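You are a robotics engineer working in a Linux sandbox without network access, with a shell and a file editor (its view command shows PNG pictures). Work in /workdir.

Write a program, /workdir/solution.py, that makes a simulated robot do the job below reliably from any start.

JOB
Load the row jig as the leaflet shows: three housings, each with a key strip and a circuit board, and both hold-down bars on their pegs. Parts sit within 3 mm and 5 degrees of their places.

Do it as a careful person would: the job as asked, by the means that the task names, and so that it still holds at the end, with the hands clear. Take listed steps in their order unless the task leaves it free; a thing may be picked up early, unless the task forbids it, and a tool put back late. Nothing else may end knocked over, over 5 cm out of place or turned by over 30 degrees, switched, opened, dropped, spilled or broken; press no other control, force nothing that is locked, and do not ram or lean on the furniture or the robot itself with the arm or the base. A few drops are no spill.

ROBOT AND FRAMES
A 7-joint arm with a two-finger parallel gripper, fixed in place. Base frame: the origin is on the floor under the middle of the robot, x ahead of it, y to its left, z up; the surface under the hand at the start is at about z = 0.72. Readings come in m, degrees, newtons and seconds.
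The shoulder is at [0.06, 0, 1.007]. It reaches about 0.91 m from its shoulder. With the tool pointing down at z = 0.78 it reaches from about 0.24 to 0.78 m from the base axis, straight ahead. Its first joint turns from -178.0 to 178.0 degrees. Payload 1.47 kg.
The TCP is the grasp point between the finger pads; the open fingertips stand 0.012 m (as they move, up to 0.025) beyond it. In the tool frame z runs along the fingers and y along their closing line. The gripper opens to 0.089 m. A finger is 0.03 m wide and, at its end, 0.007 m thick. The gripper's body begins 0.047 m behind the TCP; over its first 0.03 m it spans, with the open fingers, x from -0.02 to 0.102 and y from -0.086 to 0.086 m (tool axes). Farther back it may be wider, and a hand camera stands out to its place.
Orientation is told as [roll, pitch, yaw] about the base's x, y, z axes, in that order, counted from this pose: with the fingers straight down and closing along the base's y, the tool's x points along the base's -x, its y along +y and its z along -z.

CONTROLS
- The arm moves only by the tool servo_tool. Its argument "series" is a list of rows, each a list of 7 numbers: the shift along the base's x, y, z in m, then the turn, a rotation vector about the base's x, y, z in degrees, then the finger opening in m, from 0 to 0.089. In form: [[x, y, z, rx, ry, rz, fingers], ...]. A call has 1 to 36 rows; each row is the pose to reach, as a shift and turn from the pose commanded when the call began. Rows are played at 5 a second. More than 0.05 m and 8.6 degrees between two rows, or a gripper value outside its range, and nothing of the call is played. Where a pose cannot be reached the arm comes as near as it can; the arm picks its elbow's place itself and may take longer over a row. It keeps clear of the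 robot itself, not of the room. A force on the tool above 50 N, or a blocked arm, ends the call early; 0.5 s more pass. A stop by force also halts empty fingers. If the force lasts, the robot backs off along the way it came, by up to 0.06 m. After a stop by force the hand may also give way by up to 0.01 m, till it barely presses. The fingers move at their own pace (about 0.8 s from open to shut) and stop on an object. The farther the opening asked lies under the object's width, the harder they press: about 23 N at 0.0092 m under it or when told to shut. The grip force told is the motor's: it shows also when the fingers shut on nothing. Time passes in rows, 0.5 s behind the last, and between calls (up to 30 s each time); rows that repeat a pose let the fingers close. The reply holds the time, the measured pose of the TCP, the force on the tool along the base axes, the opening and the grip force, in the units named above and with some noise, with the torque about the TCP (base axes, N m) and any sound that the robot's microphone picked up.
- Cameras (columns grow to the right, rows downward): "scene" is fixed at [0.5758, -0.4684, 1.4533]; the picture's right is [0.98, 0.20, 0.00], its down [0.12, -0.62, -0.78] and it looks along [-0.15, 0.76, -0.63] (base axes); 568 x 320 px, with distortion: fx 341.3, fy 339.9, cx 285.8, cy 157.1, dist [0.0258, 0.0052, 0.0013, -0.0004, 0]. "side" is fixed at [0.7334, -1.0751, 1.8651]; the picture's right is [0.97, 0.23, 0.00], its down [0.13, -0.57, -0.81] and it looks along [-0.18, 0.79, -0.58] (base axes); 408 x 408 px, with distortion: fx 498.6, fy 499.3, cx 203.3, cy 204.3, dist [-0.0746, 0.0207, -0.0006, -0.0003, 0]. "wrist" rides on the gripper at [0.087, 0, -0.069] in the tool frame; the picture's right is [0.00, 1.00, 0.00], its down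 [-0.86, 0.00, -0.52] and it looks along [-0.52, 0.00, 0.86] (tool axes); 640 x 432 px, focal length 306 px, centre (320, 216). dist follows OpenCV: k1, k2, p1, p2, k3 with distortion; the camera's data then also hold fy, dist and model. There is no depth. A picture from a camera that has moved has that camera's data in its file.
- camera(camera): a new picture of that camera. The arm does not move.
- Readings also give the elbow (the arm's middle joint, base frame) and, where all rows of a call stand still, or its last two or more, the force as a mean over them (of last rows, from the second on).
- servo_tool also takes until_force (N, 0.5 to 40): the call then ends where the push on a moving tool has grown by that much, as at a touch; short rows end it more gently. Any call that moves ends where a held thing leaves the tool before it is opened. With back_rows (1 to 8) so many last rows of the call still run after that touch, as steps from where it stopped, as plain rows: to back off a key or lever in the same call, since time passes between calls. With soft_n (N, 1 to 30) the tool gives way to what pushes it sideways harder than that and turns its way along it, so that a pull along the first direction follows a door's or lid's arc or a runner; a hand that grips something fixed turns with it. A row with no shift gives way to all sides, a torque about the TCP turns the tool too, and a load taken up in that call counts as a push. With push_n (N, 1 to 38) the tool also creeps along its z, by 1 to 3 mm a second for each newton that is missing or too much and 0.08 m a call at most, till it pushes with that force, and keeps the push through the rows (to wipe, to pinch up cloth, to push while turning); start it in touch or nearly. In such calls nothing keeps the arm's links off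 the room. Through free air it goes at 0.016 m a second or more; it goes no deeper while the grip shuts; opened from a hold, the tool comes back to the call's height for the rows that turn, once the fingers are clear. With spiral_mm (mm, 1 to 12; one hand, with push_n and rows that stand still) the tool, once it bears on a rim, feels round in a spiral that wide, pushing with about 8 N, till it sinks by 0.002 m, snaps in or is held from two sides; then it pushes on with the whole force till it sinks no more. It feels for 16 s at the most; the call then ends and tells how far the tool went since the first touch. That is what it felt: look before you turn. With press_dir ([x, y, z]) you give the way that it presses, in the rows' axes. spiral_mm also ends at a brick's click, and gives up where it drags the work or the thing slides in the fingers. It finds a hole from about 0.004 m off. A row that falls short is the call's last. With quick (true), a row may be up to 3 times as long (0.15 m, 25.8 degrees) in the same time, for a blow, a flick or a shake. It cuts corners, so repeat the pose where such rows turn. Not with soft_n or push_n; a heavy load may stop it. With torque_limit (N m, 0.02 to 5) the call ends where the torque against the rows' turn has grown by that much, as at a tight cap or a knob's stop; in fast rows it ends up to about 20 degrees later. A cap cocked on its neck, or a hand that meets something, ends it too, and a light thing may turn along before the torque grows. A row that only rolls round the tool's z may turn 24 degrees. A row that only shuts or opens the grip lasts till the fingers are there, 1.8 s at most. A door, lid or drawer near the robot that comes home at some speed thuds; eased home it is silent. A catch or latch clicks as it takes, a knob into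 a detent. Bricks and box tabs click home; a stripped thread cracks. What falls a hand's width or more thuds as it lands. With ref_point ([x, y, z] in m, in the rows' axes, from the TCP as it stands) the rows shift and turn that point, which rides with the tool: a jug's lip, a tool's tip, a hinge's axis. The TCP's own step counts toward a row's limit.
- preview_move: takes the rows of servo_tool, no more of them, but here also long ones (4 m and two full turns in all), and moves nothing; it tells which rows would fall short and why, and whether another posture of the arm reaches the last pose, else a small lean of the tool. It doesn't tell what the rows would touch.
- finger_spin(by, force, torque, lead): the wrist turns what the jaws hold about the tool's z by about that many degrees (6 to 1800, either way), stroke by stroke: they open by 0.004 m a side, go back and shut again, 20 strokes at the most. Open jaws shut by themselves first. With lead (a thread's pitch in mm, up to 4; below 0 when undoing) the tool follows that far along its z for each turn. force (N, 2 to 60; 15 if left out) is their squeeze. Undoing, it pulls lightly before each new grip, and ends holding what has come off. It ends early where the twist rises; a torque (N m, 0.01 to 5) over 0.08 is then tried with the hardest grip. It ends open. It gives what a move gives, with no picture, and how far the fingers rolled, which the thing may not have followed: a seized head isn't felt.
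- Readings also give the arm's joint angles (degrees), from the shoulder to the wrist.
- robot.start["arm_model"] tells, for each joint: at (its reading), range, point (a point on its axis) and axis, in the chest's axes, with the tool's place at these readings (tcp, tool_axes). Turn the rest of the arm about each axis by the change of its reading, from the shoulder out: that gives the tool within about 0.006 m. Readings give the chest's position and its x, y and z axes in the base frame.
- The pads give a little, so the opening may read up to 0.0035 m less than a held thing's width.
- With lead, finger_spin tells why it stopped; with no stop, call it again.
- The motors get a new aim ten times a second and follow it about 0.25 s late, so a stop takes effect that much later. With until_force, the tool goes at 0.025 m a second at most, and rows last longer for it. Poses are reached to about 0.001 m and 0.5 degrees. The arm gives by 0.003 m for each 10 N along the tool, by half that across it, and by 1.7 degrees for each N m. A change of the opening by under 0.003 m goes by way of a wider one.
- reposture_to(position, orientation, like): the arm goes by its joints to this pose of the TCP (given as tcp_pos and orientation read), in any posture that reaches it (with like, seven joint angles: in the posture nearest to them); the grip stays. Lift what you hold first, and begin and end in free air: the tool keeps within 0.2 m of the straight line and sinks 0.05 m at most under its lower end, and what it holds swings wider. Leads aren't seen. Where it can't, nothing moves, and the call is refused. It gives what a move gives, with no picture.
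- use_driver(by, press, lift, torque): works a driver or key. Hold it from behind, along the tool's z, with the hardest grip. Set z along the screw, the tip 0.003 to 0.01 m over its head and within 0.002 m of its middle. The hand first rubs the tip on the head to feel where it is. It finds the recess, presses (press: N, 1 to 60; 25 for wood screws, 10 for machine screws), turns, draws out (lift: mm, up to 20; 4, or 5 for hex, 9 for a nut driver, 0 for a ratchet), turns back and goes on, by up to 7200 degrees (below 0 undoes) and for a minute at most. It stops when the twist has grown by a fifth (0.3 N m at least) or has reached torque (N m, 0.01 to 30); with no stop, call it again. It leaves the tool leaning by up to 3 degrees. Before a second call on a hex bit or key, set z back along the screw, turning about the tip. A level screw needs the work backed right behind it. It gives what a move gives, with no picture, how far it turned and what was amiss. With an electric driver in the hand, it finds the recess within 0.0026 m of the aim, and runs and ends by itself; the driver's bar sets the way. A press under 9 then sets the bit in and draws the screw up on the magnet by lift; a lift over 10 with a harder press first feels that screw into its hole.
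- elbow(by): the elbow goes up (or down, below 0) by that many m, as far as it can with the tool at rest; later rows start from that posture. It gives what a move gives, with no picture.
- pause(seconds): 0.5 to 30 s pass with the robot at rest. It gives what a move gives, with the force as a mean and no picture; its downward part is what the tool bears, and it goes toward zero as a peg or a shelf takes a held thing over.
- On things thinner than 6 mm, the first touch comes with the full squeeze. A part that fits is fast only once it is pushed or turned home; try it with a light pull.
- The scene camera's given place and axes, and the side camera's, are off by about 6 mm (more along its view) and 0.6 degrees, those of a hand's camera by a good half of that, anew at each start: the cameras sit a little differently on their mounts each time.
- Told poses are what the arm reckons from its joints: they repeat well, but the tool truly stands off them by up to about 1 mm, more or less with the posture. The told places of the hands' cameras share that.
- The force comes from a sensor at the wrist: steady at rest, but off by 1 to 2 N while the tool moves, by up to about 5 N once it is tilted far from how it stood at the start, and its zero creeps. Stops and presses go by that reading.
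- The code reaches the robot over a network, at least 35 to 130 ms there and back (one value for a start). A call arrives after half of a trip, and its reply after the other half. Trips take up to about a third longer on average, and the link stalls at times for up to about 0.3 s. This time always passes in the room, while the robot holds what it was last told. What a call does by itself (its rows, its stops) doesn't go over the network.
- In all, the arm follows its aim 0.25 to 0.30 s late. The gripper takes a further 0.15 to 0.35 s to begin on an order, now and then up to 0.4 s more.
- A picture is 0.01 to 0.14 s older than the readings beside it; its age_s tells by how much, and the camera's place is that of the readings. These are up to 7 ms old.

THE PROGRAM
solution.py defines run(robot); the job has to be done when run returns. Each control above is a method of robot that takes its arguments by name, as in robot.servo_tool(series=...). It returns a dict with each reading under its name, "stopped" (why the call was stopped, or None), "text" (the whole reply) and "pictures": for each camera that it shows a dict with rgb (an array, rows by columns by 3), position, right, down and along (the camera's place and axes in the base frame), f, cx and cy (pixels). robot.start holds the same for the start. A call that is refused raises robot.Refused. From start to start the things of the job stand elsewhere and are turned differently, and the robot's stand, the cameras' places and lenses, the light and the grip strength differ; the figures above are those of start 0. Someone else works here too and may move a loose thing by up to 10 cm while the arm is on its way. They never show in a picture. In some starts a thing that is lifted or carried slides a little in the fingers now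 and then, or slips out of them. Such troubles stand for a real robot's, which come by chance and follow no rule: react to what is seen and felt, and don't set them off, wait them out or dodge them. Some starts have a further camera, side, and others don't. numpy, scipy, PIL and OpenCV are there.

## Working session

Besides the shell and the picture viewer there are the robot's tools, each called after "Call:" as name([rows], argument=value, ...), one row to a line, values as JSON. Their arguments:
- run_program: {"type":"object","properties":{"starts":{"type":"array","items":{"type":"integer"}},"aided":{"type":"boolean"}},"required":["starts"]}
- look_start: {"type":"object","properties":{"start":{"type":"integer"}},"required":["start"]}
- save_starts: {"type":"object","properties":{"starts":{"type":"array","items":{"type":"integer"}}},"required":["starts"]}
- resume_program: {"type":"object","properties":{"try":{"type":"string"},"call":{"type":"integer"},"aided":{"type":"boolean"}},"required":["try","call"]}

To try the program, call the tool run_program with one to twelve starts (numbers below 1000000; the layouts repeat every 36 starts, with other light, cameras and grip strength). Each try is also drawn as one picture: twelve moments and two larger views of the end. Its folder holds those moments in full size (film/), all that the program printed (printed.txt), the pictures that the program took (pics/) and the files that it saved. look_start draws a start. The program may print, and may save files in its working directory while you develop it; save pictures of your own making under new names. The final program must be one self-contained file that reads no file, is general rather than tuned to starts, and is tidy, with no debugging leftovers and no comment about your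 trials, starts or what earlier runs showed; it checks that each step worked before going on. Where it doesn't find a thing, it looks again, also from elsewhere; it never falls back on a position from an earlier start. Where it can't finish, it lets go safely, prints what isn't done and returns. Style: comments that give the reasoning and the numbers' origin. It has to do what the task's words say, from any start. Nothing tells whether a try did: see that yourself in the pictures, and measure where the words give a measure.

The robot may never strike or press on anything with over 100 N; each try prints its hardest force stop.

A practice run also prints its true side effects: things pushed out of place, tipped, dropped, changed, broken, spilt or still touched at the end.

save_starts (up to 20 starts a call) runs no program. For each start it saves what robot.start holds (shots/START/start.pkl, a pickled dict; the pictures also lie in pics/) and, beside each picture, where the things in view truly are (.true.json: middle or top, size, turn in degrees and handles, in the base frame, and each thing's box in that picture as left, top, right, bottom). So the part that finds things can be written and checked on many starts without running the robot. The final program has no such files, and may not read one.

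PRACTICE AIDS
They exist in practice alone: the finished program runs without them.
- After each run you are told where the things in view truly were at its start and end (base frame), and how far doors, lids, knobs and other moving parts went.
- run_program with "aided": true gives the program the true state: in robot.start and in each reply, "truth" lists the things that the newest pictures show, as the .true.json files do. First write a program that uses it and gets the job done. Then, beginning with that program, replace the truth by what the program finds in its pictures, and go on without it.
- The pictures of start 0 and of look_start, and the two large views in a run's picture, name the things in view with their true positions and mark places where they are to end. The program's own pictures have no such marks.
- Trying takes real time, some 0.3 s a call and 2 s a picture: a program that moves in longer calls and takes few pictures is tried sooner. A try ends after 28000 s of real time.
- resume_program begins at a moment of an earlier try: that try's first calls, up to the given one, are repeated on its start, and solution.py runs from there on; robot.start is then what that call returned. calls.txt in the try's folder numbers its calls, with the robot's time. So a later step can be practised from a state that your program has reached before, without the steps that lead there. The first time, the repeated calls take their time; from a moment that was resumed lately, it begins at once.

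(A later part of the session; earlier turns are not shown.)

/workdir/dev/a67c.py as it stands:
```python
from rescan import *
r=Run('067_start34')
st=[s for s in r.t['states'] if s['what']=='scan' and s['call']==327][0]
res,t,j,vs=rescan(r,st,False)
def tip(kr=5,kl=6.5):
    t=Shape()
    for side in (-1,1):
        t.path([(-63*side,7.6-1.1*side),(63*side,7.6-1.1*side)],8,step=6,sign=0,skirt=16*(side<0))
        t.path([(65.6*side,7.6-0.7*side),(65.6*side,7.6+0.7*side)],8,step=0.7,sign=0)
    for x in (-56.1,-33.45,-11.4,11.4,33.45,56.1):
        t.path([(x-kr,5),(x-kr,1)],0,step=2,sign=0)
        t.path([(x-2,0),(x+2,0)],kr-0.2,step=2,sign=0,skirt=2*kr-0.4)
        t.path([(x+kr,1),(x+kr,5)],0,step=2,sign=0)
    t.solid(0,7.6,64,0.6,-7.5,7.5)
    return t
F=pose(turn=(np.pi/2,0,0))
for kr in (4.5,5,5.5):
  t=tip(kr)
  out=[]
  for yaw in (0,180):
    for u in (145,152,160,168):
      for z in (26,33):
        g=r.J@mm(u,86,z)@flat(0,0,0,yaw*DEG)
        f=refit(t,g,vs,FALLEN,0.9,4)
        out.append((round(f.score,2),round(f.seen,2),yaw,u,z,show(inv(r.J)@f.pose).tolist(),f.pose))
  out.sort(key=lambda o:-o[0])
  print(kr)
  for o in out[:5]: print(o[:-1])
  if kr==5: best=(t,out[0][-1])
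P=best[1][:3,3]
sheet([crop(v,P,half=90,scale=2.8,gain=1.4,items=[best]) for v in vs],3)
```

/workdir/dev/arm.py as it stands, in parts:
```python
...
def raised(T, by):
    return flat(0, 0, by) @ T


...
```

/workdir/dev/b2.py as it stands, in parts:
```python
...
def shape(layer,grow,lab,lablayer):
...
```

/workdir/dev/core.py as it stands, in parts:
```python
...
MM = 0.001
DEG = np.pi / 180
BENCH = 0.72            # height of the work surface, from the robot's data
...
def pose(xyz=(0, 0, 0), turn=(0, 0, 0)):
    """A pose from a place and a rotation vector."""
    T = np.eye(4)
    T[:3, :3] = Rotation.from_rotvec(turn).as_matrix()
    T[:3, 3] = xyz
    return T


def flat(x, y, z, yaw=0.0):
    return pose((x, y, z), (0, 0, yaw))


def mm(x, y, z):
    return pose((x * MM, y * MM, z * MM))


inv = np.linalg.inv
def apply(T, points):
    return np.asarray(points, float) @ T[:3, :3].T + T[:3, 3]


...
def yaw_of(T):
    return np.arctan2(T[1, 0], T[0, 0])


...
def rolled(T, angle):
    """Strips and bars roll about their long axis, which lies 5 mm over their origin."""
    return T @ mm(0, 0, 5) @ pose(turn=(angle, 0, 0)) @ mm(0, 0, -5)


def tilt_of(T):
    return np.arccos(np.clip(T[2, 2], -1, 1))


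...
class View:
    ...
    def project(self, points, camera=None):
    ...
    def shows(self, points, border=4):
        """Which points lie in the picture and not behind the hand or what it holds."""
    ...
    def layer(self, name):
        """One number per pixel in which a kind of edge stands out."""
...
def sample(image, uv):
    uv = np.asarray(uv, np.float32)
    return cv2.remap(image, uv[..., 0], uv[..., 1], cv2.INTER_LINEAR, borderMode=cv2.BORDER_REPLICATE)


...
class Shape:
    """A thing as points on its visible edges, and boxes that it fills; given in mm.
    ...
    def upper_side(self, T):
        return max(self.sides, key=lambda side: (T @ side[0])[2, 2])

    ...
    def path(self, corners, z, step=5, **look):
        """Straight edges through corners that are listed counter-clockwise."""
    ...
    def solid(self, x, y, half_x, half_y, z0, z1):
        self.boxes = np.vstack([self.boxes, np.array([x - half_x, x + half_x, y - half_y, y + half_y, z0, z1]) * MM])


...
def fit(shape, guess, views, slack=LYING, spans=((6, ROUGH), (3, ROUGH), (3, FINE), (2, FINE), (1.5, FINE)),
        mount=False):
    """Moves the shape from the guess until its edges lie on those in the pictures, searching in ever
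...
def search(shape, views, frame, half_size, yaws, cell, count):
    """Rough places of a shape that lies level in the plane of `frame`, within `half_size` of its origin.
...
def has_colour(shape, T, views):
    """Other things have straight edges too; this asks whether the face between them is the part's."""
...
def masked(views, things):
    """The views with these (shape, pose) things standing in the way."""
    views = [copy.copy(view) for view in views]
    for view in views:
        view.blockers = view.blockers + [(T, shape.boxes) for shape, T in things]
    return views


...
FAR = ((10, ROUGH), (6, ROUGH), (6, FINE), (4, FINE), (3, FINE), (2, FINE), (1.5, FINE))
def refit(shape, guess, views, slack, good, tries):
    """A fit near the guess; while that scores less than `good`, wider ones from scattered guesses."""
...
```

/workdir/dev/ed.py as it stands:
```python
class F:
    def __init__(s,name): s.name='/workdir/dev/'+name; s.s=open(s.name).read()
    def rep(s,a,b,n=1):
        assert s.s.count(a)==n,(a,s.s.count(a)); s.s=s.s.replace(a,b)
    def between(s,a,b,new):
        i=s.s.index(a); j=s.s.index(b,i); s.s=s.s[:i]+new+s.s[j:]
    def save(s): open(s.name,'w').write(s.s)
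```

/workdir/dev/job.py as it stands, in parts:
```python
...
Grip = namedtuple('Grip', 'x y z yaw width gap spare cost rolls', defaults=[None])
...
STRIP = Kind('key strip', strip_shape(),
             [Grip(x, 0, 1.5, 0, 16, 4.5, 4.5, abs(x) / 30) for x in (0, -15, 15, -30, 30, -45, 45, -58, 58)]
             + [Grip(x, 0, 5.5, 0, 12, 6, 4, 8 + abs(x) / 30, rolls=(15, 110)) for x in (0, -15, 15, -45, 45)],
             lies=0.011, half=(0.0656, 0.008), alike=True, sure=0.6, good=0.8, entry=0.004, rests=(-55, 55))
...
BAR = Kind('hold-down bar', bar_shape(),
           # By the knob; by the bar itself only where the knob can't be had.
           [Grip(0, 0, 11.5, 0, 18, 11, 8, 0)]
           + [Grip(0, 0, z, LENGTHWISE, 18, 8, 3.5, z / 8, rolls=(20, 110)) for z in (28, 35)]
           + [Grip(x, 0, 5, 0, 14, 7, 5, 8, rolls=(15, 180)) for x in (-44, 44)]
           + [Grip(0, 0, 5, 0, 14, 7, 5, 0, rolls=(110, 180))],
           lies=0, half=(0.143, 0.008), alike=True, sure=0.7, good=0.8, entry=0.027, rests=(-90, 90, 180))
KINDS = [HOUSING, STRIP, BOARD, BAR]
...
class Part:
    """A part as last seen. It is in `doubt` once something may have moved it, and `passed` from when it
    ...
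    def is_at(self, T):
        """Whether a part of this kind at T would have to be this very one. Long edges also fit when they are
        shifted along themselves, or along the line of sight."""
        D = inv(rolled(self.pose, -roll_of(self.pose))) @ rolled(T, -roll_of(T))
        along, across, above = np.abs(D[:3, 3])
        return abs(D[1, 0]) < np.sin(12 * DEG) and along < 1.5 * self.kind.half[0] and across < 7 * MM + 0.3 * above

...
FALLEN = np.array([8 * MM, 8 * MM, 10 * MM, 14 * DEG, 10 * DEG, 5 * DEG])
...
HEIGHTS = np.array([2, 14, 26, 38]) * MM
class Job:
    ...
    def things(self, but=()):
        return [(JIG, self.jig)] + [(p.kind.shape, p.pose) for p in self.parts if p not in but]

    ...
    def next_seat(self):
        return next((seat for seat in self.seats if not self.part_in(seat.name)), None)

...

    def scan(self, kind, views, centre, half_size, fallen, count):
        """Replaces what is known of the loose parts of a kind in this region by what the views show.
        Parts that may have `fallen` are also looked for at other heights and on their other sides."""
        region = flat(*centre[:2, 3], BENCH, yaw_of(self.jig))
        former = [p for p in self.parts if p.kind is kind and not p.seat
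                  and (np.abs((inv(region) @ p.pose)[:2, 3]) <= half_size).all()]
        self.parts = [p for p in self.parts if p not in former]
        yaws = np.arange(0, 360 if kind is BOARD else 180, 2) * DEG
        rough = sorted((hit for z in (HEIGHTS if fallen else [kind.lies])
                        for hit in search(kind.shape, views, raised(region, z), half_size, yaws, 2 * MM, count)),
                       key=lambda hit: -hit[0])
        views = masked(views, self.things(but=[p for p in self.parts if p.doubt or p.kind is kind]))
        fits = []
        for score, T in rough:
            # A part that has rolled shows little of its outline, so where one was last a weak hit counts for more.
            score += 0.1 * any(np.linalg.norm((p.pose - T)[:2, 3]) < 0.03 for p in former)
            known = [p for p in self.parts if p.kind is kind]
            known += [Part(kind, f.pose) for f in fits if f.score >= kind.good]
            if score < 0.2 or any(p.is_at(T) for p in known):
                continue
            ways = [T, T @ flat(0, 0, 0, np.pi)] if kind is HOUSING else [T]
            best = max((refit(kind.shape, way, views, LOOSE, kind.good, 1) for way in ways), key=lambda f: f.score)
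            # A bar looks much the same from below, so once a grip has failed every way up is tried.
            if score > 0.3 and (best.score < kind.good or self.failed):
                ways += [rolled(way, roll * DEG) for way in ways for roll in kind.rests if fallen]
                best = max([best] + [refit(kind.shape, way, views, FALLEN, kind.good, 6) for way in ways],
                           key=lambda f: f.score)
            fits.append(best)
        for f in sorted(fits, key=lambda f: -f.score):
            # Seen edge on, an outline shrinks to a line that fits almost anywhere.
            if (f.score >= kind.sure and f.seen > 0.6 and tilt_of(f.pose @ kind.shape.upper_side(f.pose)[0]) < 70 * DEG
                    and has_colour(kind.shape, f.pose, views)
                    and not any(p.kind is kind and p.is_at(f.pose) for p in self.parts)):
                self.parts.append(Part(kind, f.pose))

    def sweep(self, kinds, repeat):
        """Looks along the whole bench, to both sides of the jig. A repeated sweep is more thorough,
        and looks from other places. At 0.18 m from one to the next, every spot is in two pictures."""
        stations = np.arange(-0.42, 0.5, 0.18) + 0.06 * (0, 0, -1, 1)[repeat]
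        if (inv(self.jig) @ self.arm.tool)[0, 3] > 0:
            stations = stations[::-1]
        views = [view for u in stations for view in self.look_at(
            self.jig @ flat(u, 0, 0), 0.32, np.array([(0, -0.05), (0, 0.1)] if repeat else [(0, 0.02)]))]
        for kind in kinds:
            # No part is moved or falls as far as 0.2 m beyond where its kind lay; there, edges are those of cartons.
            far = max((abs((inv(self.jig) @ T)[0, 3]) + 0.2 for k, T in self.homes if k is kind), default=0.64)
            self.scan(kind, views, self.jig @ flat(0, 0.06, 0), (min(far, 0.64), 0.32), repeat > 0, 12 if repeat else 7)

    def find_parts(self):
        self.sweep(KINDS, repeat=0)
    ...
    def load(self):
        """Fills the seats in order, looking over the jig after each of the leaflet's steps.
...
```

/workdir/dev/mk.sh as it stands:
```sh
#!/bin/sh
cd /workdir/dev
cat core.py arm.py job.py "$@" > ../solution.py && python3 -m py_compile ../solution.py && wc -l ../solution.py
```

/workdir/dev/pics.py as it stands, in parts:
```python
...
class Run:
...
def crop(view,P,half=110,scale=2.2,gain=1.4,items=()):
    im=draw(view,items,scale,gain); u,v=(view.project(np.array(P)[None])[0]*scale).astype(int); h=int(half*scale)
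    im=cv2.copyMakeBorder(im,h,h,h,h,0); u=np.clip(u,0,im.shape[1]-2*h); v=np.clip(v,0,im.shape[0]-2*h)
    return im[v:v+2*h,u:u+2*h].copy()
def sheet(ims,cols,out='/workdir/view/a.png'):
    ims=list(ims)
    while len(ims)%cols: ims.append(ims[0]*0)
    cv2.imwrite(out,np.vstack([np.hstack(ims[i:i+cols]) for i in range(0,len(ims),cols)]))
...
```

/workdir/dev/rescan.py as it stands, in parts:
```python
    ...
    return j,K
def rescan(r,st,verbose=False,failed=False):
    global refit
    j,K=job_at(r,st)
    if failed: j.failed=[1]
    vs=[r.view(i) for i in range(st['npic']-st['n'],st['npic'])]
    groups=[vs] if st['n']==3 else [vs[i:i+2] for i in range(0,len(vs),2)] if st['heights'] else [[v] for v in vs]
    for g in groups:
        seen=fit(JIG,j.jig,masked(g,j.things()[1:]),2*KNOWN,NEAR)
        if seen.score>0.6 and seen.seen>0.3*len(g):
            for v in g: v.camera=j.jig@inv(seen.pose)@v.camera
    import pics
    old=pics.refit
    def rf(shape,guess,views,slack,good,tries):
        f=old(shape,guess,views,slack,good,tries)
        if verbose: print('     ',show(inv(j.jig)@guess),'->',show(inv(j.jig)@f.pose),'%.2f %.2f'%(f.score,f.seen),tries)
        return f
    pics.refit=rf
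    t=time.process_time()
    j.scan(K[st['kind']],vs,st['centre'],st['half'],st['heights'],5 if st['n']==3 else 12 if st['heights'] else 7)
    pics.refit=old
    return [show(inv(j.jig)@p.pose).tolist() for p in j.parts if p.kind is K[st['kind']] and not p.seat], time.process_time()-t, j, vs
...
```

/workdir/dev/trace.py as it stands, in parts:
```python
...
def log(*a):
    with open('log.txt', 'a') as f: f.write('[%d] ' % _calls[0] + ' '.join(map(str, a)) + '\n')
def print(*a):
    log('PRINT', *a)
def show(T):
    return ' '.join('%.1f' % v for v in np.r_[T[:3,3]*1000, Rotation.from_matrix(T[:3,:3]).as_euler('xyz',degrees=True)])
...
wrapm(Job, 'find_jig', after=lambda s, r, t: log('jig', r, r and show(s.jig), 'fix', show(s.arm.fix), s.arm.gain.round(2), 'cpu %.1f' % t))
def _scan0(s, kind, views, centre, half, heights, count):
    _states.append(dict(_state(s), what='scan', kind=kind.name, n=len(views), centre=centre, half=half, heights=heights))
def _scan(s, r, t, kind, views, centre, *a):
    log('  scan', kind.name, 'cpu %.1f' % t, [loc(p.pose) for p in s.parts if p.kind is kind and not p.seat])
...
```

View /workdir/view/a.png

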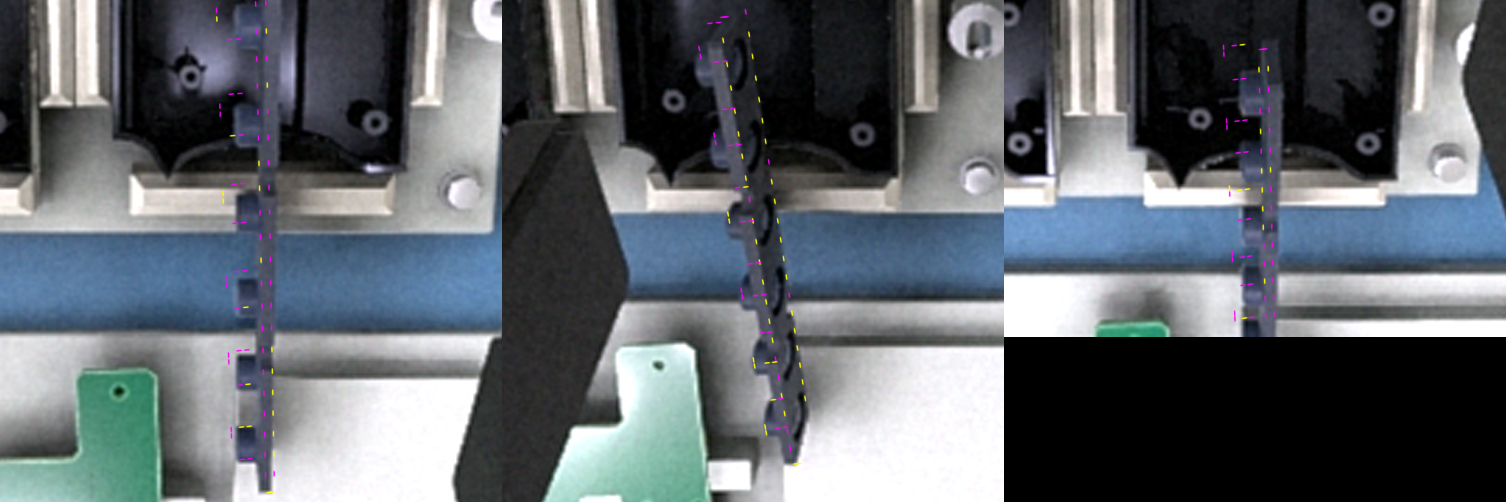

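```bash
cd /workdir/dev; cat > a67e.py <<'E'
exec(open('a67c.py').read().split('F=pose')[0])
for v in vs: print(show(inv(r.J)@v.camera))
t=tip(5); out=[]
rng=np.random.default_rng(1)
for k in range(150):
    g=r.J@mm(rng.uniform(148,166),rng.uniform(78,88),rng.uniform(22,38))@flat(0,0,0,rng.uniform(0,4)*DEG)@pose(turn=(rng.uniform(-15,15)*DEG,rng.uniform(-2,12)*DEG,0))
    f=fit(t,g,vs,FALLEN,FAR[2:])
    out.append((round(f.score,2),round(f.seen,2),show(inv(r.J)@f.pose).tolist(),f.pose))
out.sort(key=lambda o:-o[0])
for o in out[:12]: print(o[:-1])
best=(t,out[0][-1]); P=best[1][:3,3]
sheet([crop(v,P,half=90,scale=2.8,gain=1.4,items=[best]) for v in vs],3)
E
python3 a67e.py
```

```text
[ 88.   62.1 227.5 170.1   0.2  90. ]
[ 32.8 141.8 228.5 169.7  -0.1  90. ]
[-22.6  60.2 227.2 169.7  -0.1  90. ]
(0.62, np.float64(2.43), [151.4, 82.3, 29.8, 15.7, 12.3, 2.1])
(0.57, np.float64(2.43), [160.6, 82.1, 33.8, 13.2, 12.4, 2.0])
(0.57, np.float64(2.52), [153.0, 83.5, 22.2, 16.0, 14.7, 2.5])
(0.56, np.float64(2.65), [151.1, 82.6, 34.7, -8.3, 13.4, 2.2])
(0.56, np.float64(2.65), [150.1, 82.7, 34.6, -6.7, 11.9, 2.2])
(0.55, np.float64(2.57), [156.2, 83.5, 24.7, 12.6, 12.0, 2.1])
(0.54, np.float64(2.51), [150.7, 81.6, 34.8, 2.6, 14.1, 2.2])
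(0.54, np.float64(2.68), [152.0, 80.3, 31.6, -16.5, 11.9, 2.3])
(0.54, np.float64(2.57), [157.2, 83.5, 23.5, 14.3, 12.1, 2.1])
(0.54, np.float64(2.65), [150.2, 82.7, 34.6, -6.5, 11.8, 2.3])
(0.54, np.float64(2.39), [150.4, 81.4, 36.6, 14.9, 13.8, 2.2])
(0.54, np.float64(2.65), [150.2, 82.7, 34.6, -6.5, 11.9, 2.3])
```

View /workdir/view/a.png

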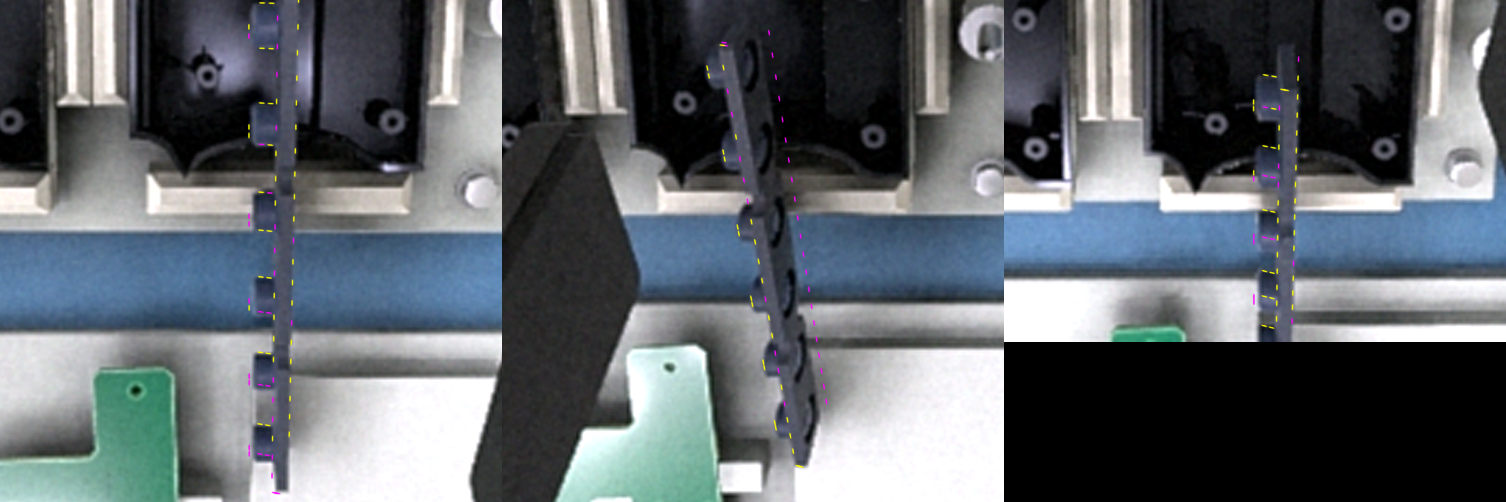

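```bash
cd /workdir/dev; cat > a67f.py <<'E'
exec(open('a67c.py').read().split('F=pose')[0])
def tip(kr=5,y0=6.5):
    t=Shape()
    t.path([(63,8.7),(-63,8.7)],8,step=6,sign=0,skirt=16)
    for a,b in ((-50,-39),(-28,-17),(-6,6),(17,28),(39,50)): t.path([(a,y0),(b,y0)],8,step=4,sign=0,skirt=16)
    for x in (-56.1,-33.45,-11.4,11.4,33.45,56.1):
        t.path([(x-kr,4),(x-kr,1)],0,step=1.5,sign=0)
        t.path([(x-2,0),(x+2,0)],kr-0.2,step=2,sign=0,skirt=2*kr-0.4)
        t.path([(x+kr,1),(x+kr,4)],0,step=1.5,sign=0)
    t.solid(0,7.6,64,0.6,-7.5,7.5)
    return t
rng=np.random.default_rng(1)
G=[r.J@mm(rng.uniform(150,154),rng.uniform(80,84),rng.uniform(26,36))@flat(0,0,0,2*DEG)@pose(turn=(rng.uniform(-10,15)*DEG,12*DEG,0)) for k in range(25)]
allb=[]
for kr in (4.5,5,5.5):
  for y0 in (5,5.5,6,6.5):
    t=tip(kr,y0); f=max((fit(t,g,vs,FALLEN,FAR[2:]) for g in G),key=lambda f:f.score)
    print(kr,y0,round(f.score,2),show(inv(r.J)@f.pose)); allb.append((f.score,t,f.pose))
best=max(allb,key=lambda b:b[0])[1:]; P=best[1][:3,3]
sheet([crop(v,P,half=90,scale=2.8,gain=1.4,items=[best]) for v in vs],3)
E
python3 a67f.py
```

```text
4.5 5 0.65 [150.3  82.   38.2   9.5  13.6   2.2]
4.5 5.5 0.65 [150.4  82.   38.1   9.3  13.6   2.2]
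4.5 6 0.66 [150.1  81.8  34.    2.8  12.8   2.1]
4.5 6.5 0.63 [150.9  82.3  30.1  15.5  11.9   2. ]
5 5 0.65 [149.   82.   38.    9.3  12.8   2.3]
5 5.5 0.65 [151.3  82.1  33.4   4.3  12.7   2.2]
5 6 0.62 [151.2  81.9  34.1   3.9  12.8   2.1]
5 6.5 0.63 [150.8  81.7  34.9   3.4  13.9   2.3]
5.5 5 0.66 [151.5  82.9  31.3  10.   11.6   2.2]
5.5 5.5 0.67 [151.6  82.7  30.9  11.8  11.8   2.3]
5.5 6 0.67 [150.2  81.7  35.5  12.6  13.2   1.8]
5.5 6.5 0.68 [150.5  81.7  35.3   3.9  13.4   2.3]
```

View /workdir/view/a.png

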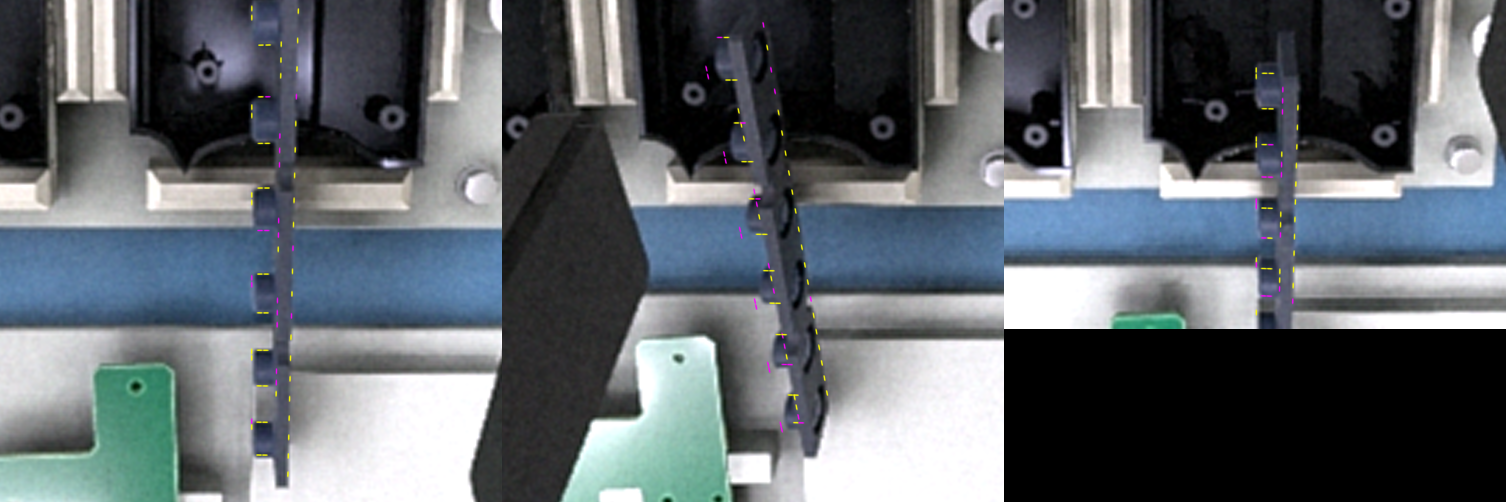

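```bash
cd /workdir/dev; cat > a67g.py <<'E'
exec(open('a67c.py').read().split('F=pose')[0])
def tip(kr=5.3,y0=6.2):
    t=Shape()
    t.path([(63,8.7),(-63,8.7)],8,step=6,sign=0,skirt=16)
    for a,b in ((-50,-39),(-28,-17),(-6,6),(17,28),(39,50)): t.path([(a,y0),(b,y0)],8,step=4,sign=0,skirt=16)
    for x in (-56.1,-33.45,-11.4,11.4,33.45,56.1):
        t.path([(x-kr,4),(x-kr,1)],0,step=1.5,sign=0)
        t.path([(x-2,0),(x+2,0)],kr-0.2,step=2,sign=0,skirt=2*kr-0.4)
        t.path([(x+kr,1),(x+kr,4)],0,step=1.5,sign=0)
    t.solid(0,7.6,64,0.6,-7.5,7.5)
    return t
t=tip()
region=flat(*st['centre'][:2,3],BENCH,yaw_of(r.J))
hits=sorted((h for z in HEIGHTS for h in search(STRIP.shape,vs,raised(region,z),(0.15,0.15),np.arange(0,180,2)*DEG,2*MM,5)),key=lambda h:-h[0])
mv=masked(vs,j.things(but=[p for p in j.parts if p.kind is STRIP]))
for s,T in hits:
    t0=time.process_time()
    fs=[refit(t,rolled(T,a*DEG)@flat(0,0,0,b*DEG)@pose(turn=(np.pi/2,0,0)),mv,FALLEN,0.8,20) for a,b in ((-90,0),(90,180))]
    f=max(fs,key=lambda f:f.score)
    pts=apply(f.pose,np.array([(x,7.6,4) for x in (-45,-22,0,22,45)]+[(x,4,0) for x in (-56,-33,-11,11,33,56)])*MM)
    val=np.concatenate([sample(v.layer('violet'),v.project(pts)[None])[0][v.shows(pts)] for v in mv])
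    print('%.2f'%s,show(inv(r.J)@T)[[0,1,2,5]],'%.2f %.2f'%(f.score,f.seen),show(inv(r.J)@f.pose),'col %.2f'%np.mean(val>9),'%.1fs'%(time.process_time()-t0))
E
python3 a67g.py
```

```text
0.58 [  2.  -59.2  26.    0. ] 0.92 1.10 [  2.4 -64.4  37.6   9.3  -0.3   0.2] col 1.00 0.1s
0.57 [-0.  20.8 14.1  0. ] 0.94 0.93 [ 0.5 16.4 14.6 58.1 -0.3  0. ] col 1.00 0.8s
0.57 [  4.  -51.2  38.    0. ] 0.83 0.85 [  0.8 -38.6  69.3  31.4   1.1  -0.4] col 1.00 0.9s
0.50 [ 2.  24.8 26.1  0. ] 0.82 1.15 [-1.6 16.5 14.5 59.4 -0.3 -0. ] col 1.00 1.1s
0.49 [-0.  16.8  2.1  0. ] 0.92 1.08 [ 1.4 18.1 19.8 66.2 -0.  -0.1] col 1.00 0.6s
0.39 [66.  22.8 14.1  2. ] 0.60 2.69 [ 56.2  23.9  25.7 -58.1  -2.3 179.3] col 0.72 1.6s
0.39 [ 2.  24.8 38.1  0. ] 0.91 1.54 [ 2.5 17.2 22.8 51.2 -0.1  0. ] col 1.00 0.9s
0.35 [68.  24.8 26.1  2. ] 0.51 2.62 [  66.8   26.7   29.3  -42.5    4.2 -173.6] col 0.65 1.7s
0.35 [-66.  -59.2  26.1   0. ] 0.86 0.56 [-67.4 -64.   38.5   7.1  -1.2   0.8] col 0.67 0.7s
0.34 [66.  18.8  2.1  4. ] 0.70 0.92 [ 67.2  20.2  10.   -2.   -5.8 178.9] col 0.92 1.1s
0.33 [ 68.  -59.2  25.9   2. ] 0.78 1.25 [ 67.1 -64.5  37.7   7.5   0.9  -1. ] col 0.61 1.4s
0.33 [-64.  -51.2  38.1   0. ] 0.86 0.53 [-65.5 -56.   52.1   2.5  -3.3   1.9] col 0.67 0.7s
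0.33 [ 70.  -51.2  38.    2. ] 0.71 1.25 [ 66.  -63.4  39.    8.2  -1.2   0.9] col 0.58 1.4s
0.31 [-68.   22.8  14.2 176. ] 0.72 1.04 [ -67.9   21.2   20.6  -17.8    1.4 -179.5] col 0.62 1.1s
0.28 [68.  26.8 38.1  2. ] 0.52 2.79 [72.6 29.4 45.1 -5.9  7.6 -1. ] col 0.19 1.7s
0.27 [-74.   20.8   2.2 174. ] 0.77 0.42 [-68.7  18.3   7.9   6.6  -3.6 179.8] col 0.00 0.7s
0.26 [160.   86.8  14.1   0. ] 0.57 2.46 [158.8  83.4  24.6   3.6   0.5   0.3] col 0.70 1.5s
0.26 [  2.  -61.2  14.    0. ] 0.93 0.57 [  0.7 -69.5  23.3  30.1   1.2  -0.8] col 1.00 0.5s
0.22 [186.   28.8   2.   88. ] 0.63 1.38 [191.8  27.   11.6   7.2  -0.1  90. ] col 0.04 1.4s
0.21 [160.   88.8   2.1 178. ] 0.60 1.69 [164.   86.    6.9   2.9  -3.   -0.2] col 0.47 1.5s
```

```bash
cd /workdir/dev; cat > a67h.py <<'E'
exec(open('a67c.py').read().split('F=pose')[0])
region=flat(*st['centre'][:2,3],BENCH,yaw_of(r.J))
hits=sorted((h for z in HEIGHTS for h in search(STRIP.shape,vs,raised(region,z),(0.15,0.15),np.arange(0,180,2)*DEG,2*MM,5)),key=lambda h:-h[0])
mv=masked(vs,j.things(but=[p for p in j.parts if p.kind is STRIP]))
for s,T in hits:
    if any(p.is_at(T) for p in j.parts if p.kind is STRIP): continue
    t0=time.process_time()
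    fs=[refit(STRIP.shape,rolled(T,a*DEG),mv,FALLEN,0.8,12) for a in (-80,-55,0,55,80)]
    for f in fs:
        print('%.2f'%s,show(inv(r.J)@T)[[0,1,2,5]],'%.2f %.2f'%(f.score,f.seen),show(inv(r.J)@f.pose),has_colour(STRIP.shape,f.pose,mv))
g=r.J@mm(150.5,81.7,35.3)@flat(0,0,0,2.3*DEG)@pose(turn=(0,13.4*DEG,0))@pose(turn=(3.9*DEG-np.pi/2,0,0))
for a in (-20,-10,0,10,20,30):
    f=refit(STRIP.shape,rolled(g,a*DEG),mv,FALLEN,0.8,0); print(f.score,f.seen,show(inv(r.J)@f.pose),has_colour(STRIP.shape,f.pose,mv))
E
python3 a67h.py
```

```text
0.57 [  4.  -51.2  38.    0. ] 0.54 1.56 [  2.8 -64.3  37.8 -79.1   0.2  -0.1] True
0.57 [  4.  -51.2  38.    0. ] 0.54 1.56 [  2.8 -64.2  37.9 -78.9   0.3  -0.1] True
0.57 [  4.  -51.2  38.    0. ] 0.96 1.39 [ -0.4 -68.2  12.8  -2.9  -0.1   0. ] True
0.57 [  4.  -51.2  38.    0. ] 0.96 1.39 [ -0.4 -68.3  12.6  -2.8  -0.4   0.2] True
0.57 [  4.  -51.2  38.    0. ] 0.89 0.40 [  1.2 -53.1  37.  105.5   1.2  -0.7] True
0.33 [-64.  -51.2  38.1   0. ] 0.51 0.80 [-64.  -59.6  46.1 -83.6  -5.5   3.3] True
0.33 [-64.  -51.2  38.1   0. ] 0.50 0.79 [-64.3 -58.7  47.4 -83.   -3.    1.8] True
0.33 [-64.  -51.2  38.1   0. ] 0.55 0.70 [-73.1 -46.7  49.5  55.4  -8.3   5.2] True
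0.33 [-64.  -51.2  38.1   0. ] 0.55 0.80 [-63.9 -49.   40.7  19.4  -4.7   2.8] True
0.33 [-64.  -51.2  38.1   0. ] 0.66 0.35 [-61.3 -48.   45.3 121.5  -0.8   0.1] True
0.33 [ 70.  -51.2  38.    2. ] 0.52 1.01 [  75.8  -71.6   19.9 -121.1   12.2   -7.7] True
0.33 [ 70.  -51.2  38.    2. ] 0.41 1.94 [ 69.6 -65.7  35.7 -80.    3.6  -2.5] True
0.33 [ 70.  -51.2  38.    2. ] 0.38 1.89 [ 62.3 -57.2  29.1  12.3  -7.5   4.4] True
0.33 [ 70.  -51.2  38.    2. ] 0.31 1.98 [ 70.9 -53.5  28.7  31.2  -0.    0. ] True
0.33 [ 70.  -51.2  38.    2. ] 0.45 0.51 [ 76.7 -50.5  30.7 114.9   4.8   3.9] True
0.26 [160.   86.8  14.1   0. ] 0.64 1.52 [149.9  82.5  34.3 -97.8  13.5   2.2] True
0.26 [160.   86.8  14.1   0. ] 0.64 1.52 [149.9  82.5  34.4 -97.8  13.5   2.2] True
0.26 [160.   86.8  14.1   0. ] 0.64 1.52 [149.9  82.5  34.4 -97.8  13.5   2.2] True
0.26 [160.   86.8  14.1   0. ] 0.40 2.20 [194.3  94.8  23.7  68.5  10.9   1.7] True
0.26 [160.   86.8  14.1   0. ] 0.44 2.58 [160.9  93.7  31.4  69.4  12.8   2.3] True
0.22 [186.   28.8   2.   88. ] 0.43 1.90 [ 192.1   41.3    2.2 -125.    -0.1   90.1] False
0.22 [186.   28.8   2.   88. ] 0.45 1.49 [ 190.    33.3    9.3 -131.9   -0.    89.9] False
0.22 [186.   28.8   2.   88. ] 0.30 2.12 [189.9  29.3  -1.5  -0.4  -0.9  90.6] False
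0.22 [186.   28.8   2.   88. ] 0.30 1.69 [172.3  22.4  20.4  43.9  -2.2  90.9] False
0.22 [186.   28.8   2.   88. ] 0.31 0.79 [180.3  29.8   8.6  82.7   0.7  89.2] False
0.21 [160.   88.8   2.1 178. ] 0.42 1.39 [158.1  95.5  10.3 -86.    2.4 179.4] False
0.21 [160.   88.8   2.1 178. ] 0.45 2.54 [ 152.7   94.    22.4  -63.5   -5.3 -178.9] True
0.21 [160.   88.8   2.1 178. ] 0.39 2.57 [ 156.5   78.6   24.1   71.2   -8.9 -177.1] True
0.21 [160.   88.8   2.1 178. ] 0.33 1.61 [ 156.5   83.4    8.    52.4    5.5 -178.8] True
0.21 [160.   88.8   2.1 178. ] 0.45 2.61 [ 153.5   81.5   35.9   74.1  -13.1 -177.8] True
0.6336599370484711 1.5245901639344261 [149.7  82.5  34.5 -97.8  13.4   2.2] True
0.6353074897574694 1.5245901639344261 [149.8  82.5  34.4 -97.7  13.4   2.2] True
0.5449156066085707 2.680327868852459 [149.5  82.3  35.4 -81.6  12.8   2.2] False
0.5509305325973776 2.680327868852459 [149.6  82.3  35.4 -81.5  12.8   2.2] False
0.44220830599466954 2.622950819672131 [151.7  81.4  35.8 -73.8  12.6   2.2] True
0.4494761172856126 2.6311475409836067 [151.3  81.4  35.3 -73.1  12.    2.1] True
```

```bash
cd /workdir/dev; python3 - <<'E'
from ed import F
f=F('job.py')
f.rep('''    def scan(self, kind, views, centre, half_size, fallen, count):
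        """Replaces what is known of the loose parts of a kind in this region by what the views show.
        Parts that may have `fallen` are also looked for at other heights and on their other sides."""
''','''    def scan(self, kind, views, centre, half_size, fallen, count, last=False):
        """Replaces what is known of the loose parts of a kind in this region by what the views show.
        Parts that may have `fallen` are also looked for at other heights and on their other sides.
        The `last` scan before giving up also follows faint hints."""
''')
f.rep('''            score += 0.1 * any(np.linalg.norm((p.pose - T)[:2, 3]) < 0.03 for p in former)
''','''            score += 0.1 * (last or any(np.linalg.norm((p.pose - T)[:2, 3]) < 0.03 for p in former))
''')
f.rep('''            if (f.score >= kind.sure and f.seen > 0.6 and tilt_of(f.pose @ kind.shape.upper_side(f.pose)[0]) < 70 * DEG
                    and has_colour(kind.shape, f.pose, views)
''','''            edge_on = tilt_of(f.pose @ kind.shape.upper_side(f.pose)[0]) > (110 if last else 70) * DEG
            if (f.score >= kind.sure and f.seen > 0.6 and not edge_on and has_colour(kind.shape, f.pose, views)
''')
f.save()
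f=F('rescan.py')
f.rep("def rescan(r,st,verbose=False,failed=False):","def rescan(r,st,verbose=False,failed=False,last=False):")
f.rep("12 if st['heights'] else 7)","12 if st['heights'] else 7,last)")
f.save()
E
cat > a67i.py <<'E'
from rescan import *
r=Run('067_start34')
for st in r.t['states']:
    if st['what']=='scan' and st['call']>=327: print(st['call'],st['n'],rescan(r,st,False,last=True)[:2])
E
python3 a67i.py
```

```text
327 3 ([], 7.118035322)
352 12 ([[151.0, 81.7, 32.2, 81.9, -12.7, -177.6]], 50.74417145)
376 12 ([[152.3, 82.2, 37.5, -82.4, 13.1, 2.2]], 44.099017139000004)
402 12 ([], 50.965178749)
```

```bash
cd /workdir/dev; python3 - <<'E'
from ed import F
f=F('job.py')
f.rep("fallen, count, last=False):","fallen, count, keen=False):")
f.rep("The `last` scan before giving up also follows faint hints.","A `keen` scan, the last resort, also follows faint hints.")
f.rep("0.1 * (last or any(","0.1 * (keen or any(")
f.rep("(110 if last else 70)","(110 if keen else 70)")
f.rep("""            self.scan(kind, views, self.jig @ flat(0, 0.06, 0), (min(far, 0.64), 0.32), repeat > 0, 12 if repeat else 7)
""","""            self.scan(kind, views, self.jig @ flat(0, 0.06, 0), (min(far, 0.64), 0.32), repeat > 0,
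                      12 if repeat else 7, keen=repeat > 1)
""")
f.save()
f=F('trace.py')
f.rep("def _scan0(s, kind, views, centre, half, heights, count):","def _scan0(s, kind, views, centre, half, heights, count, keen=False):")
f.rep("def _scan(s, r, t, kind, views, centre, *a):","def _scan(s, r, t, kind, views, centre, *a, **k):")
f.save()
E
grep -n -A60 "INJ" ../runs/067_start29/log.txt | tail -62 | grep -v "inspect\|elbow" | cut -c1-170; cat state.py | head -40; grep -n "resume" -r *.py *.sh | head
```

```text
229-[497]     watch True (180.8 8.7 40.1 4.5 -3.2 110.4) slide -1.5 -0.1 -2.1 -2.0 -0.6 -0.1 g 0.0181 J3,7 [-1.2, -41.6]
230:[498]     STOP INJECTED: left the tool in row 5 of 14 F [-0.1, 0.5, -0.2] g 0.0057 J [51.3, 24.0, -2.0, 110.5, 3.9, 45.8, 1.7]
231-[498] PRINT left hold-down bar: it slipped out of the fingers
232-[498] FILL left hold-down bar t 804.7
233-[498]   recheck hold-down bar (23.5 -0.4 63.2 -0.1 -0.4 90.0)
234-[504]       fit 0.12 seen 2.12 (21.2 8.5 60.0 14.5 -4.4 93.0) d 8.9 2.4 -3.2 14.6 -4.0 3.0
235-[504]   scan hold-down bar cpu 6.4 ['(542.9 33.9 0.1 0.2 -0.0 93.5)', '(151.3 -2.6 27.8 157.9 -3.3 91.3)']
238-[510]   grip (151.3 -2.6 27.8 157.9 -3.3 91.3) (44, 0, 5)  (15, 180) 50.8 8.5 -11.7 151.4 17.7 170.6 short 4.9 stretch 0.913
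239-[512]       fit 0.45 seen 0.94 (153.8 -15.8 27.9 158.0 -3.7 90.2) d -13.3 2.3 -0.0 0.0 -0.0 1.2
240-[512] PRINT left hold-down bar: it is not where it was
241-[512] FILL left hold-down bar t 829.7
242-[512]   recheck hold-down bar (151.3 -2.6 27.8 157.9 -3.3 91.3)
243-[518]       fit 0.82 seen 2.82 (152.6 2.2 25.6 174.8 -1.3 90.1) d 4.7 0.3 2.8 16.8 -2.3 0.3
244-[518]   scan hold-down bar cpu 2.0 ['(542.9 33.9 0.1 0.2 -0.0 93.5)', '(152.6 3.5 25.6 177.0 -1.9 90.1)']
247-[524]   grip (152.6 3.5 25.6 177.0 -1.9 90.1) (0, 0, 5)  (110, 180) 0.0 1.0 -14.9 177.0 0.0 -180.0 short 5.0 stretch 0.713
248-[526]       fit 0.78 seen 0.86 (152.4 -5.8 25.6 177.0 -1.9 89.9) d -9.3 -0.2 -0.3 0.0 -0.0 0.2
249-[528]     STOP stopped in row 3: the force on the tool changed by as much as was aske F [-0.4, 0.0, -0.3] g 0.0275 J [40.3, 28.0, -4.2, 114.5, 4.2, 35.8, -11.6]
250-[528] PRINT left hold-down bar: the fingers meet something
251-[528] FILL left hold-down bar t 854.0
252-[528]   recheck hold-down bar (152.4 -5.8 25.6 177.0 -1.9 89.9)
253-[535]       fit 0.86 seen 2.82 (152.6 -6.4 24.6 173.4 -2.1 90.1) d -0.7 0.2 1.0 -3.6 0.3 -0.1
254-[535]   scan hold-down bar cpu 3.3 ['(542.9 33.9 0.1 0.2 -0.0 93.5)', '(152.6 4.6 25.0 172.8 -2.1 90.1)']
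257-[541]   grip (152.6 4.6 25.0 172.8 -2.1 90.1) (0, 0, 5)  (110, 180) 0.0 4.2 -14.5 167.8 0.0 180.0 short 5.0 stretch 0.720
258-[543]       fit 0.77 seen 0.51 (147.7 2.0 24.3 172.7 -2.1 90.2) d -2.6 -4.9 -0.0 -0.2 0.1 -0.1
259-[545]     STOP stopped in row 3: the force on the tool changed by as much as was aske F [-0.2, 0.4, -0.2] g 0.0275 J [38.1, 29.8, -3.0, 112.1, 11.6, 37.4, -19.2]
260-[545] PRINT left hold-down bar: the fingers meet something
261-[545] FILL left hold-down bar t 880.1
262-[545]   recheck hold-down bar (147.7 2.0 24.3 172.7 -2.1 90.2)
263-[552]       fit 0.86 seen 2.82 (150.0 -0.3 29.9 144.9 -1.2 90.2) d -2.1 2.9 -5.3 -27.8 -1.0 -0.1
264-[552]   scan hold-down bar cpu 3.1 ['(542.9 33.9 0.1 0.2 -0.0 93.5)', '(152.6 2.1 25.6 179.2 -1.2 90.1)']
267-[558]   grip (152.6 2.1 25.6 179.2 -1.2 90.1) (0, 0, 5)  (110, 180) 0.0 0.3 -15.0 179.2 0.0 180.0 short 5.0 stretch 0.716
268-[560]       fit 0.77 seen 0.85 (152.6 -4.0 25.7 179.2 -1.2 89.8) d -6.1 0.0 -0.3 -0.0 -0.0 0.3
269-[562]     STOP stopped in row 3: the force on the tool changed by as much as was aske F [-0.3, 0.0, 0.5] g 0.0275 J [38.5, 28.8, -2.2, 112.9, 2.2, 37.5, -9.9]
270-[562] PRINT left hold-down bar: the fingers meet something
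271-[562] FILL left hold-down bar t 905.7
272-[562]   recheck hold-down bar (152.6 -4.0 25.7 179.2 -1.2 89.8)
273-[569]       fit 0.84 seen 2.82 (152.5 -5.3 24.4 173.3 -2.1 90.0) d -1.4 -0.1 1.3 -5.9 0.9 -0.2
274-[569]   scan hold-down bar cpu 4.5 ['(542.9 33.9 0.1 0.2 -0.0 93.5)', '(152.5 2.5 24.6 172.8 -2.0 90.1)']
277-[575]   grip (152.5 2.5 24.6 172.8 -2.0 90.1) (44, 0, 5)  (15, 180) 44.0 2.5 -14.8 172.8 0.0 180.0 short 5.0 stretch 0.778
278-[577]       fit 0.79 seen 0.94 (152.3 2.5 24.9 172.8 -2.0 89.9) d 0.1 -0.2 -0.3 0.0 -0.0 0.1
279-[579]     STOP stopped in row 3: the force on the tool changed by as much as was aske F [0.2, -0.1, -0.2] g 0.0281 J [36.9, 36.0, 0.2, 101.1, 0.5, 40.9, -8.2]
280-[579] PRINT left hold-down bar: the fingers meet something
281-[579] FILL left hold-down bar t 933.0
282-[579]   recheck hold-down bar (152.3 2.5 24.9 172.8 -2.0 89.9)
283-[586]       fit 0.84 seen 2.83 (152.5 1.5 24.9 173.4 -2.0 90.1) d -1.1 0.2 -0.0 0.6 -0.0 -0.2
284-[586]   scan hold-down bar cpu 4.4 ['(542.9 33.9 0.1 0.2 -0.0 93.5)', '(152.4 4.7 24.9 173.2 -1.9 90.1)']
287-[592]   grip (152.4 4.7 24.9 173.2 -1.9 90.1) (0, 0, 5)  (110, 180) 3.5 2.3 -14.5 173.1 9.9 178.8 short 5.0 stretch 0.787
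288-[594]       fit 0.74 seen 0.55 (148.3 -9.7 23.8 173.0 -1.9 90.2) d -14.5 -4.2 0.1 -0.2 0.0 -0.1
289-[596]     STOP stopped in row 3: the force on the tool changed by as much as was aske F [0.7, -0.5, 1.1] g 0.0281 J [41.5, 33.2, -4.8, 103.5, 1.7, 51.4, -9.0]
290-[596] PRINT left hold-down bar: the fingers meet something
# usage: state.py run call -> prints a python snippet that rebuilds the job at that call
import sys,pickle,numpy as np
t=pickle.load(open(f'/workdir/runs/{sys.argv[1]}/trace.pkl','rb')); call=int(sys.argv[2])
s=[s for s in t['states']+[t['end']] if s['call']<=call][-1]
L=lambda T:'np.array(%s)'%np.round(T,7).tolist()
print(f'''
# state at call {s['call']} ({s.get('what')})
def restore(robot):
    job = Job(robot); K = {{k.name: k for k in KINDS}}
    job.jig = {L(s['jig'])}; job.arm.fix = {L(s['fix'])}; job.arm.gain = {L(s['gain'])}
    job.homes = [{', '.join('(K[%r], %s)'%(k,L(T)) for k,T in s['homes'])}]
    job.arm.grip = job.arm.opening''')
for k,T,seat,doubt in s['parts']:
    print(f"    p = Part(K[{k!r}], {L(T)}); p.seat, p.doubt = {seat!r}, {doubt}; job.parts.append(p)")
print('    return job')
```

```bash
cd /workdir/dev; python3 pics.py 067_start29:500 067_start29:516 067_start29:526
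```

```text
(no output)
```

View /workdir/view/a.png

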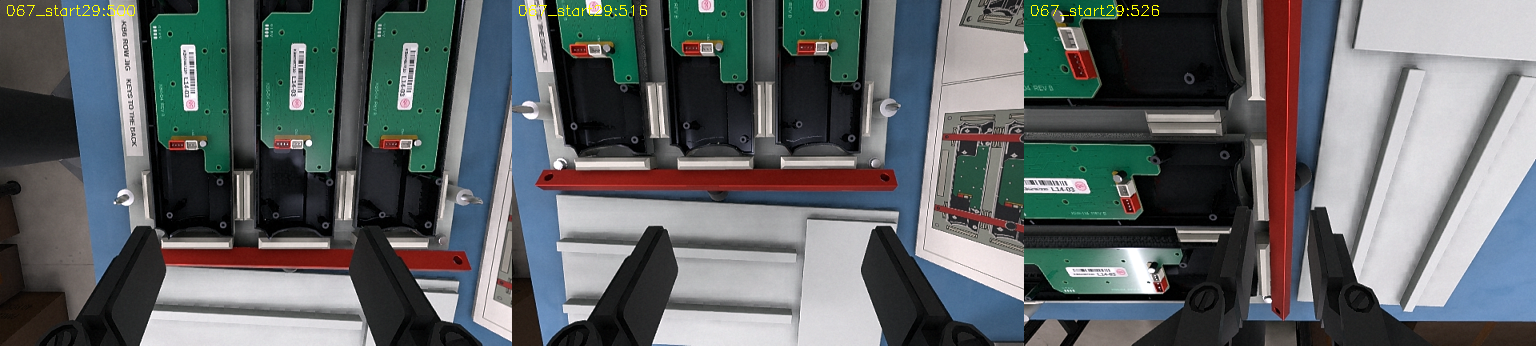

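```bash
cd /workdir/dev; cut -c1-150 res400.py | tail -22; grep -n "^ *\(3[3-7]\|31[89]\|32[01]\|49[6-9]\)\b" ../runs/067_start22/calls.txt | head -5 | cut -c1-150
```

```text
def _g(s, r, t): s.arm.gain = np.array([1.107, 1.083, 1.172])
wrapm(Job, 'find_jig', after=_g)
def _fp(s, r, t):
    s.homes = [(BOARD, flat(x, -0.32, BENCH + 0.017, -90 * DEG)) for x in (0.305, 0.383, 0.461)] + [(HOUSING, flat(x, 0.25, BENCH, -90 * DEG)) for x i
        + [(STRIP, flat(x, -0.32, BENCH + 0.011, -90 * DEG)) for x in (0.518, 0.551, 0.585)] + [(k, T) for k, T in s.homes if k is BAR]
    s.parts = [p for p in s.parts if p.kind in (BOARD, BAR) and apart(p.pose, s.jig @ mm(0, -86, 26))[0] > 0.01]
    for seat in s.seats[:7]:
        p = Part(seat.kind, s.place_of(seat)); p.seat, p.passed = seat.name, True; s.parts.append(p)
    s.upset = UPSET
    log('RESUMED', [(p.kind.name, loc(p.pose)) for p in s.parts if not p.seat])
wrapm(Job, 'find_parts', after=_fp)
33:33 76.9 s servo_tool
34:34 77.1 s camera
35:35 78.9 s servo_tool
36:36 80.4 s servo_tool
37:37 81.5 s servo_tool
```

```bash
cd /workdir/dev; python3 - <<'E'
from ed import F
f=F('job.py')
f.rep('''           # By the knob; by the bar itself only where the knob can't be had.
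''','''           # By the knob; by the bar itself only where the knob can't be had; by an end, beyond the guides, at last.
''')
f.rep('''           + [Grip(x, 0, 5, 0, 14, 7, 5, 8, rolls=(15, 180)) for x in (-44, 44)]
''','''           + [Grip(x, 0, 5, 0, 14, 7, 5, 4 + abs(x) / 11, rolls=(15, 180)) for x in (-44, 44, -140, 140)]
''')
f.save()
E
cat > mkres.py <<'E'
# mkres.py run:call ... -> res.py, which restores the job's state when resumed; prints the call numbers to resume at
import sys,pickle,re,numpy as np
L=lambda T:'np.array(%s)'%np.round(T,7).tolist()
out='\n_S = []\n'
for a in sys.argv[1:]:
    run,call=a.split(':'); call=int(call); d=f'/workdir/runs/{run}'
    s=[s for s in pickle.load(open(d+'/trace.pkl','rb'))['states'] if s['call']==call and s['what']=='fill'][0]
    real=call+sum(int(m)<=call for m in re.findall(r'\[(\d+)\]\s+STOP INJ',open(d+'/log.txt').read()))
    t=float([l for l in open(d+'/calls.txt') if l.split()[0]==str(real)][0].split()[1]); print(run,real,t)
    out+=f"_S.append(({t}, {L(s['jig'])}, {L(s['fix'])}, {L(s['gain'])}, [{', '.join('(%r, %s)'%(k,L(T)) for k,T in s['homes'])}], [{', '.join('(%r, %s, %r, %r)'%(k,L(T),se,do) for k,T,se,do in s['parts'])}]))\n"
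out+='''
def _restore(self):
    _, self.jig, self.arm.fix, self.arm.gain, homes, parts = min(_S, key=lambda s: abs(s[0] - self.robot.start['time_s']))
    K = {k.name: k for k in KINDS}; self.homes = [(K[k], T) for k, T in homes]; self.upset = True
    for k, T, seat, doubt in parts:
        p = Part(K[k], T); p.seat, p.doubt, p.passed = seat, doubt, bool(seat); self.parts.append(p)
    d = [p for p in self.parts if p.doubt]
    if d: self.attempts[self.next_seat().name].append(d[0].pose)
    return True
Job.find_jig = _restore
Job.find_parts = lambda self: None
'''
open('res.py','w').write(out)
E
python3 mkres.py 067_start22:35 067_start34:320 067_start29:498; ./mk.sh trace.py res.py
```

```text
067_start22 36 80.4
067_start34 323 562.1
067_start29 506 804.7
1555 ../solution.py
```

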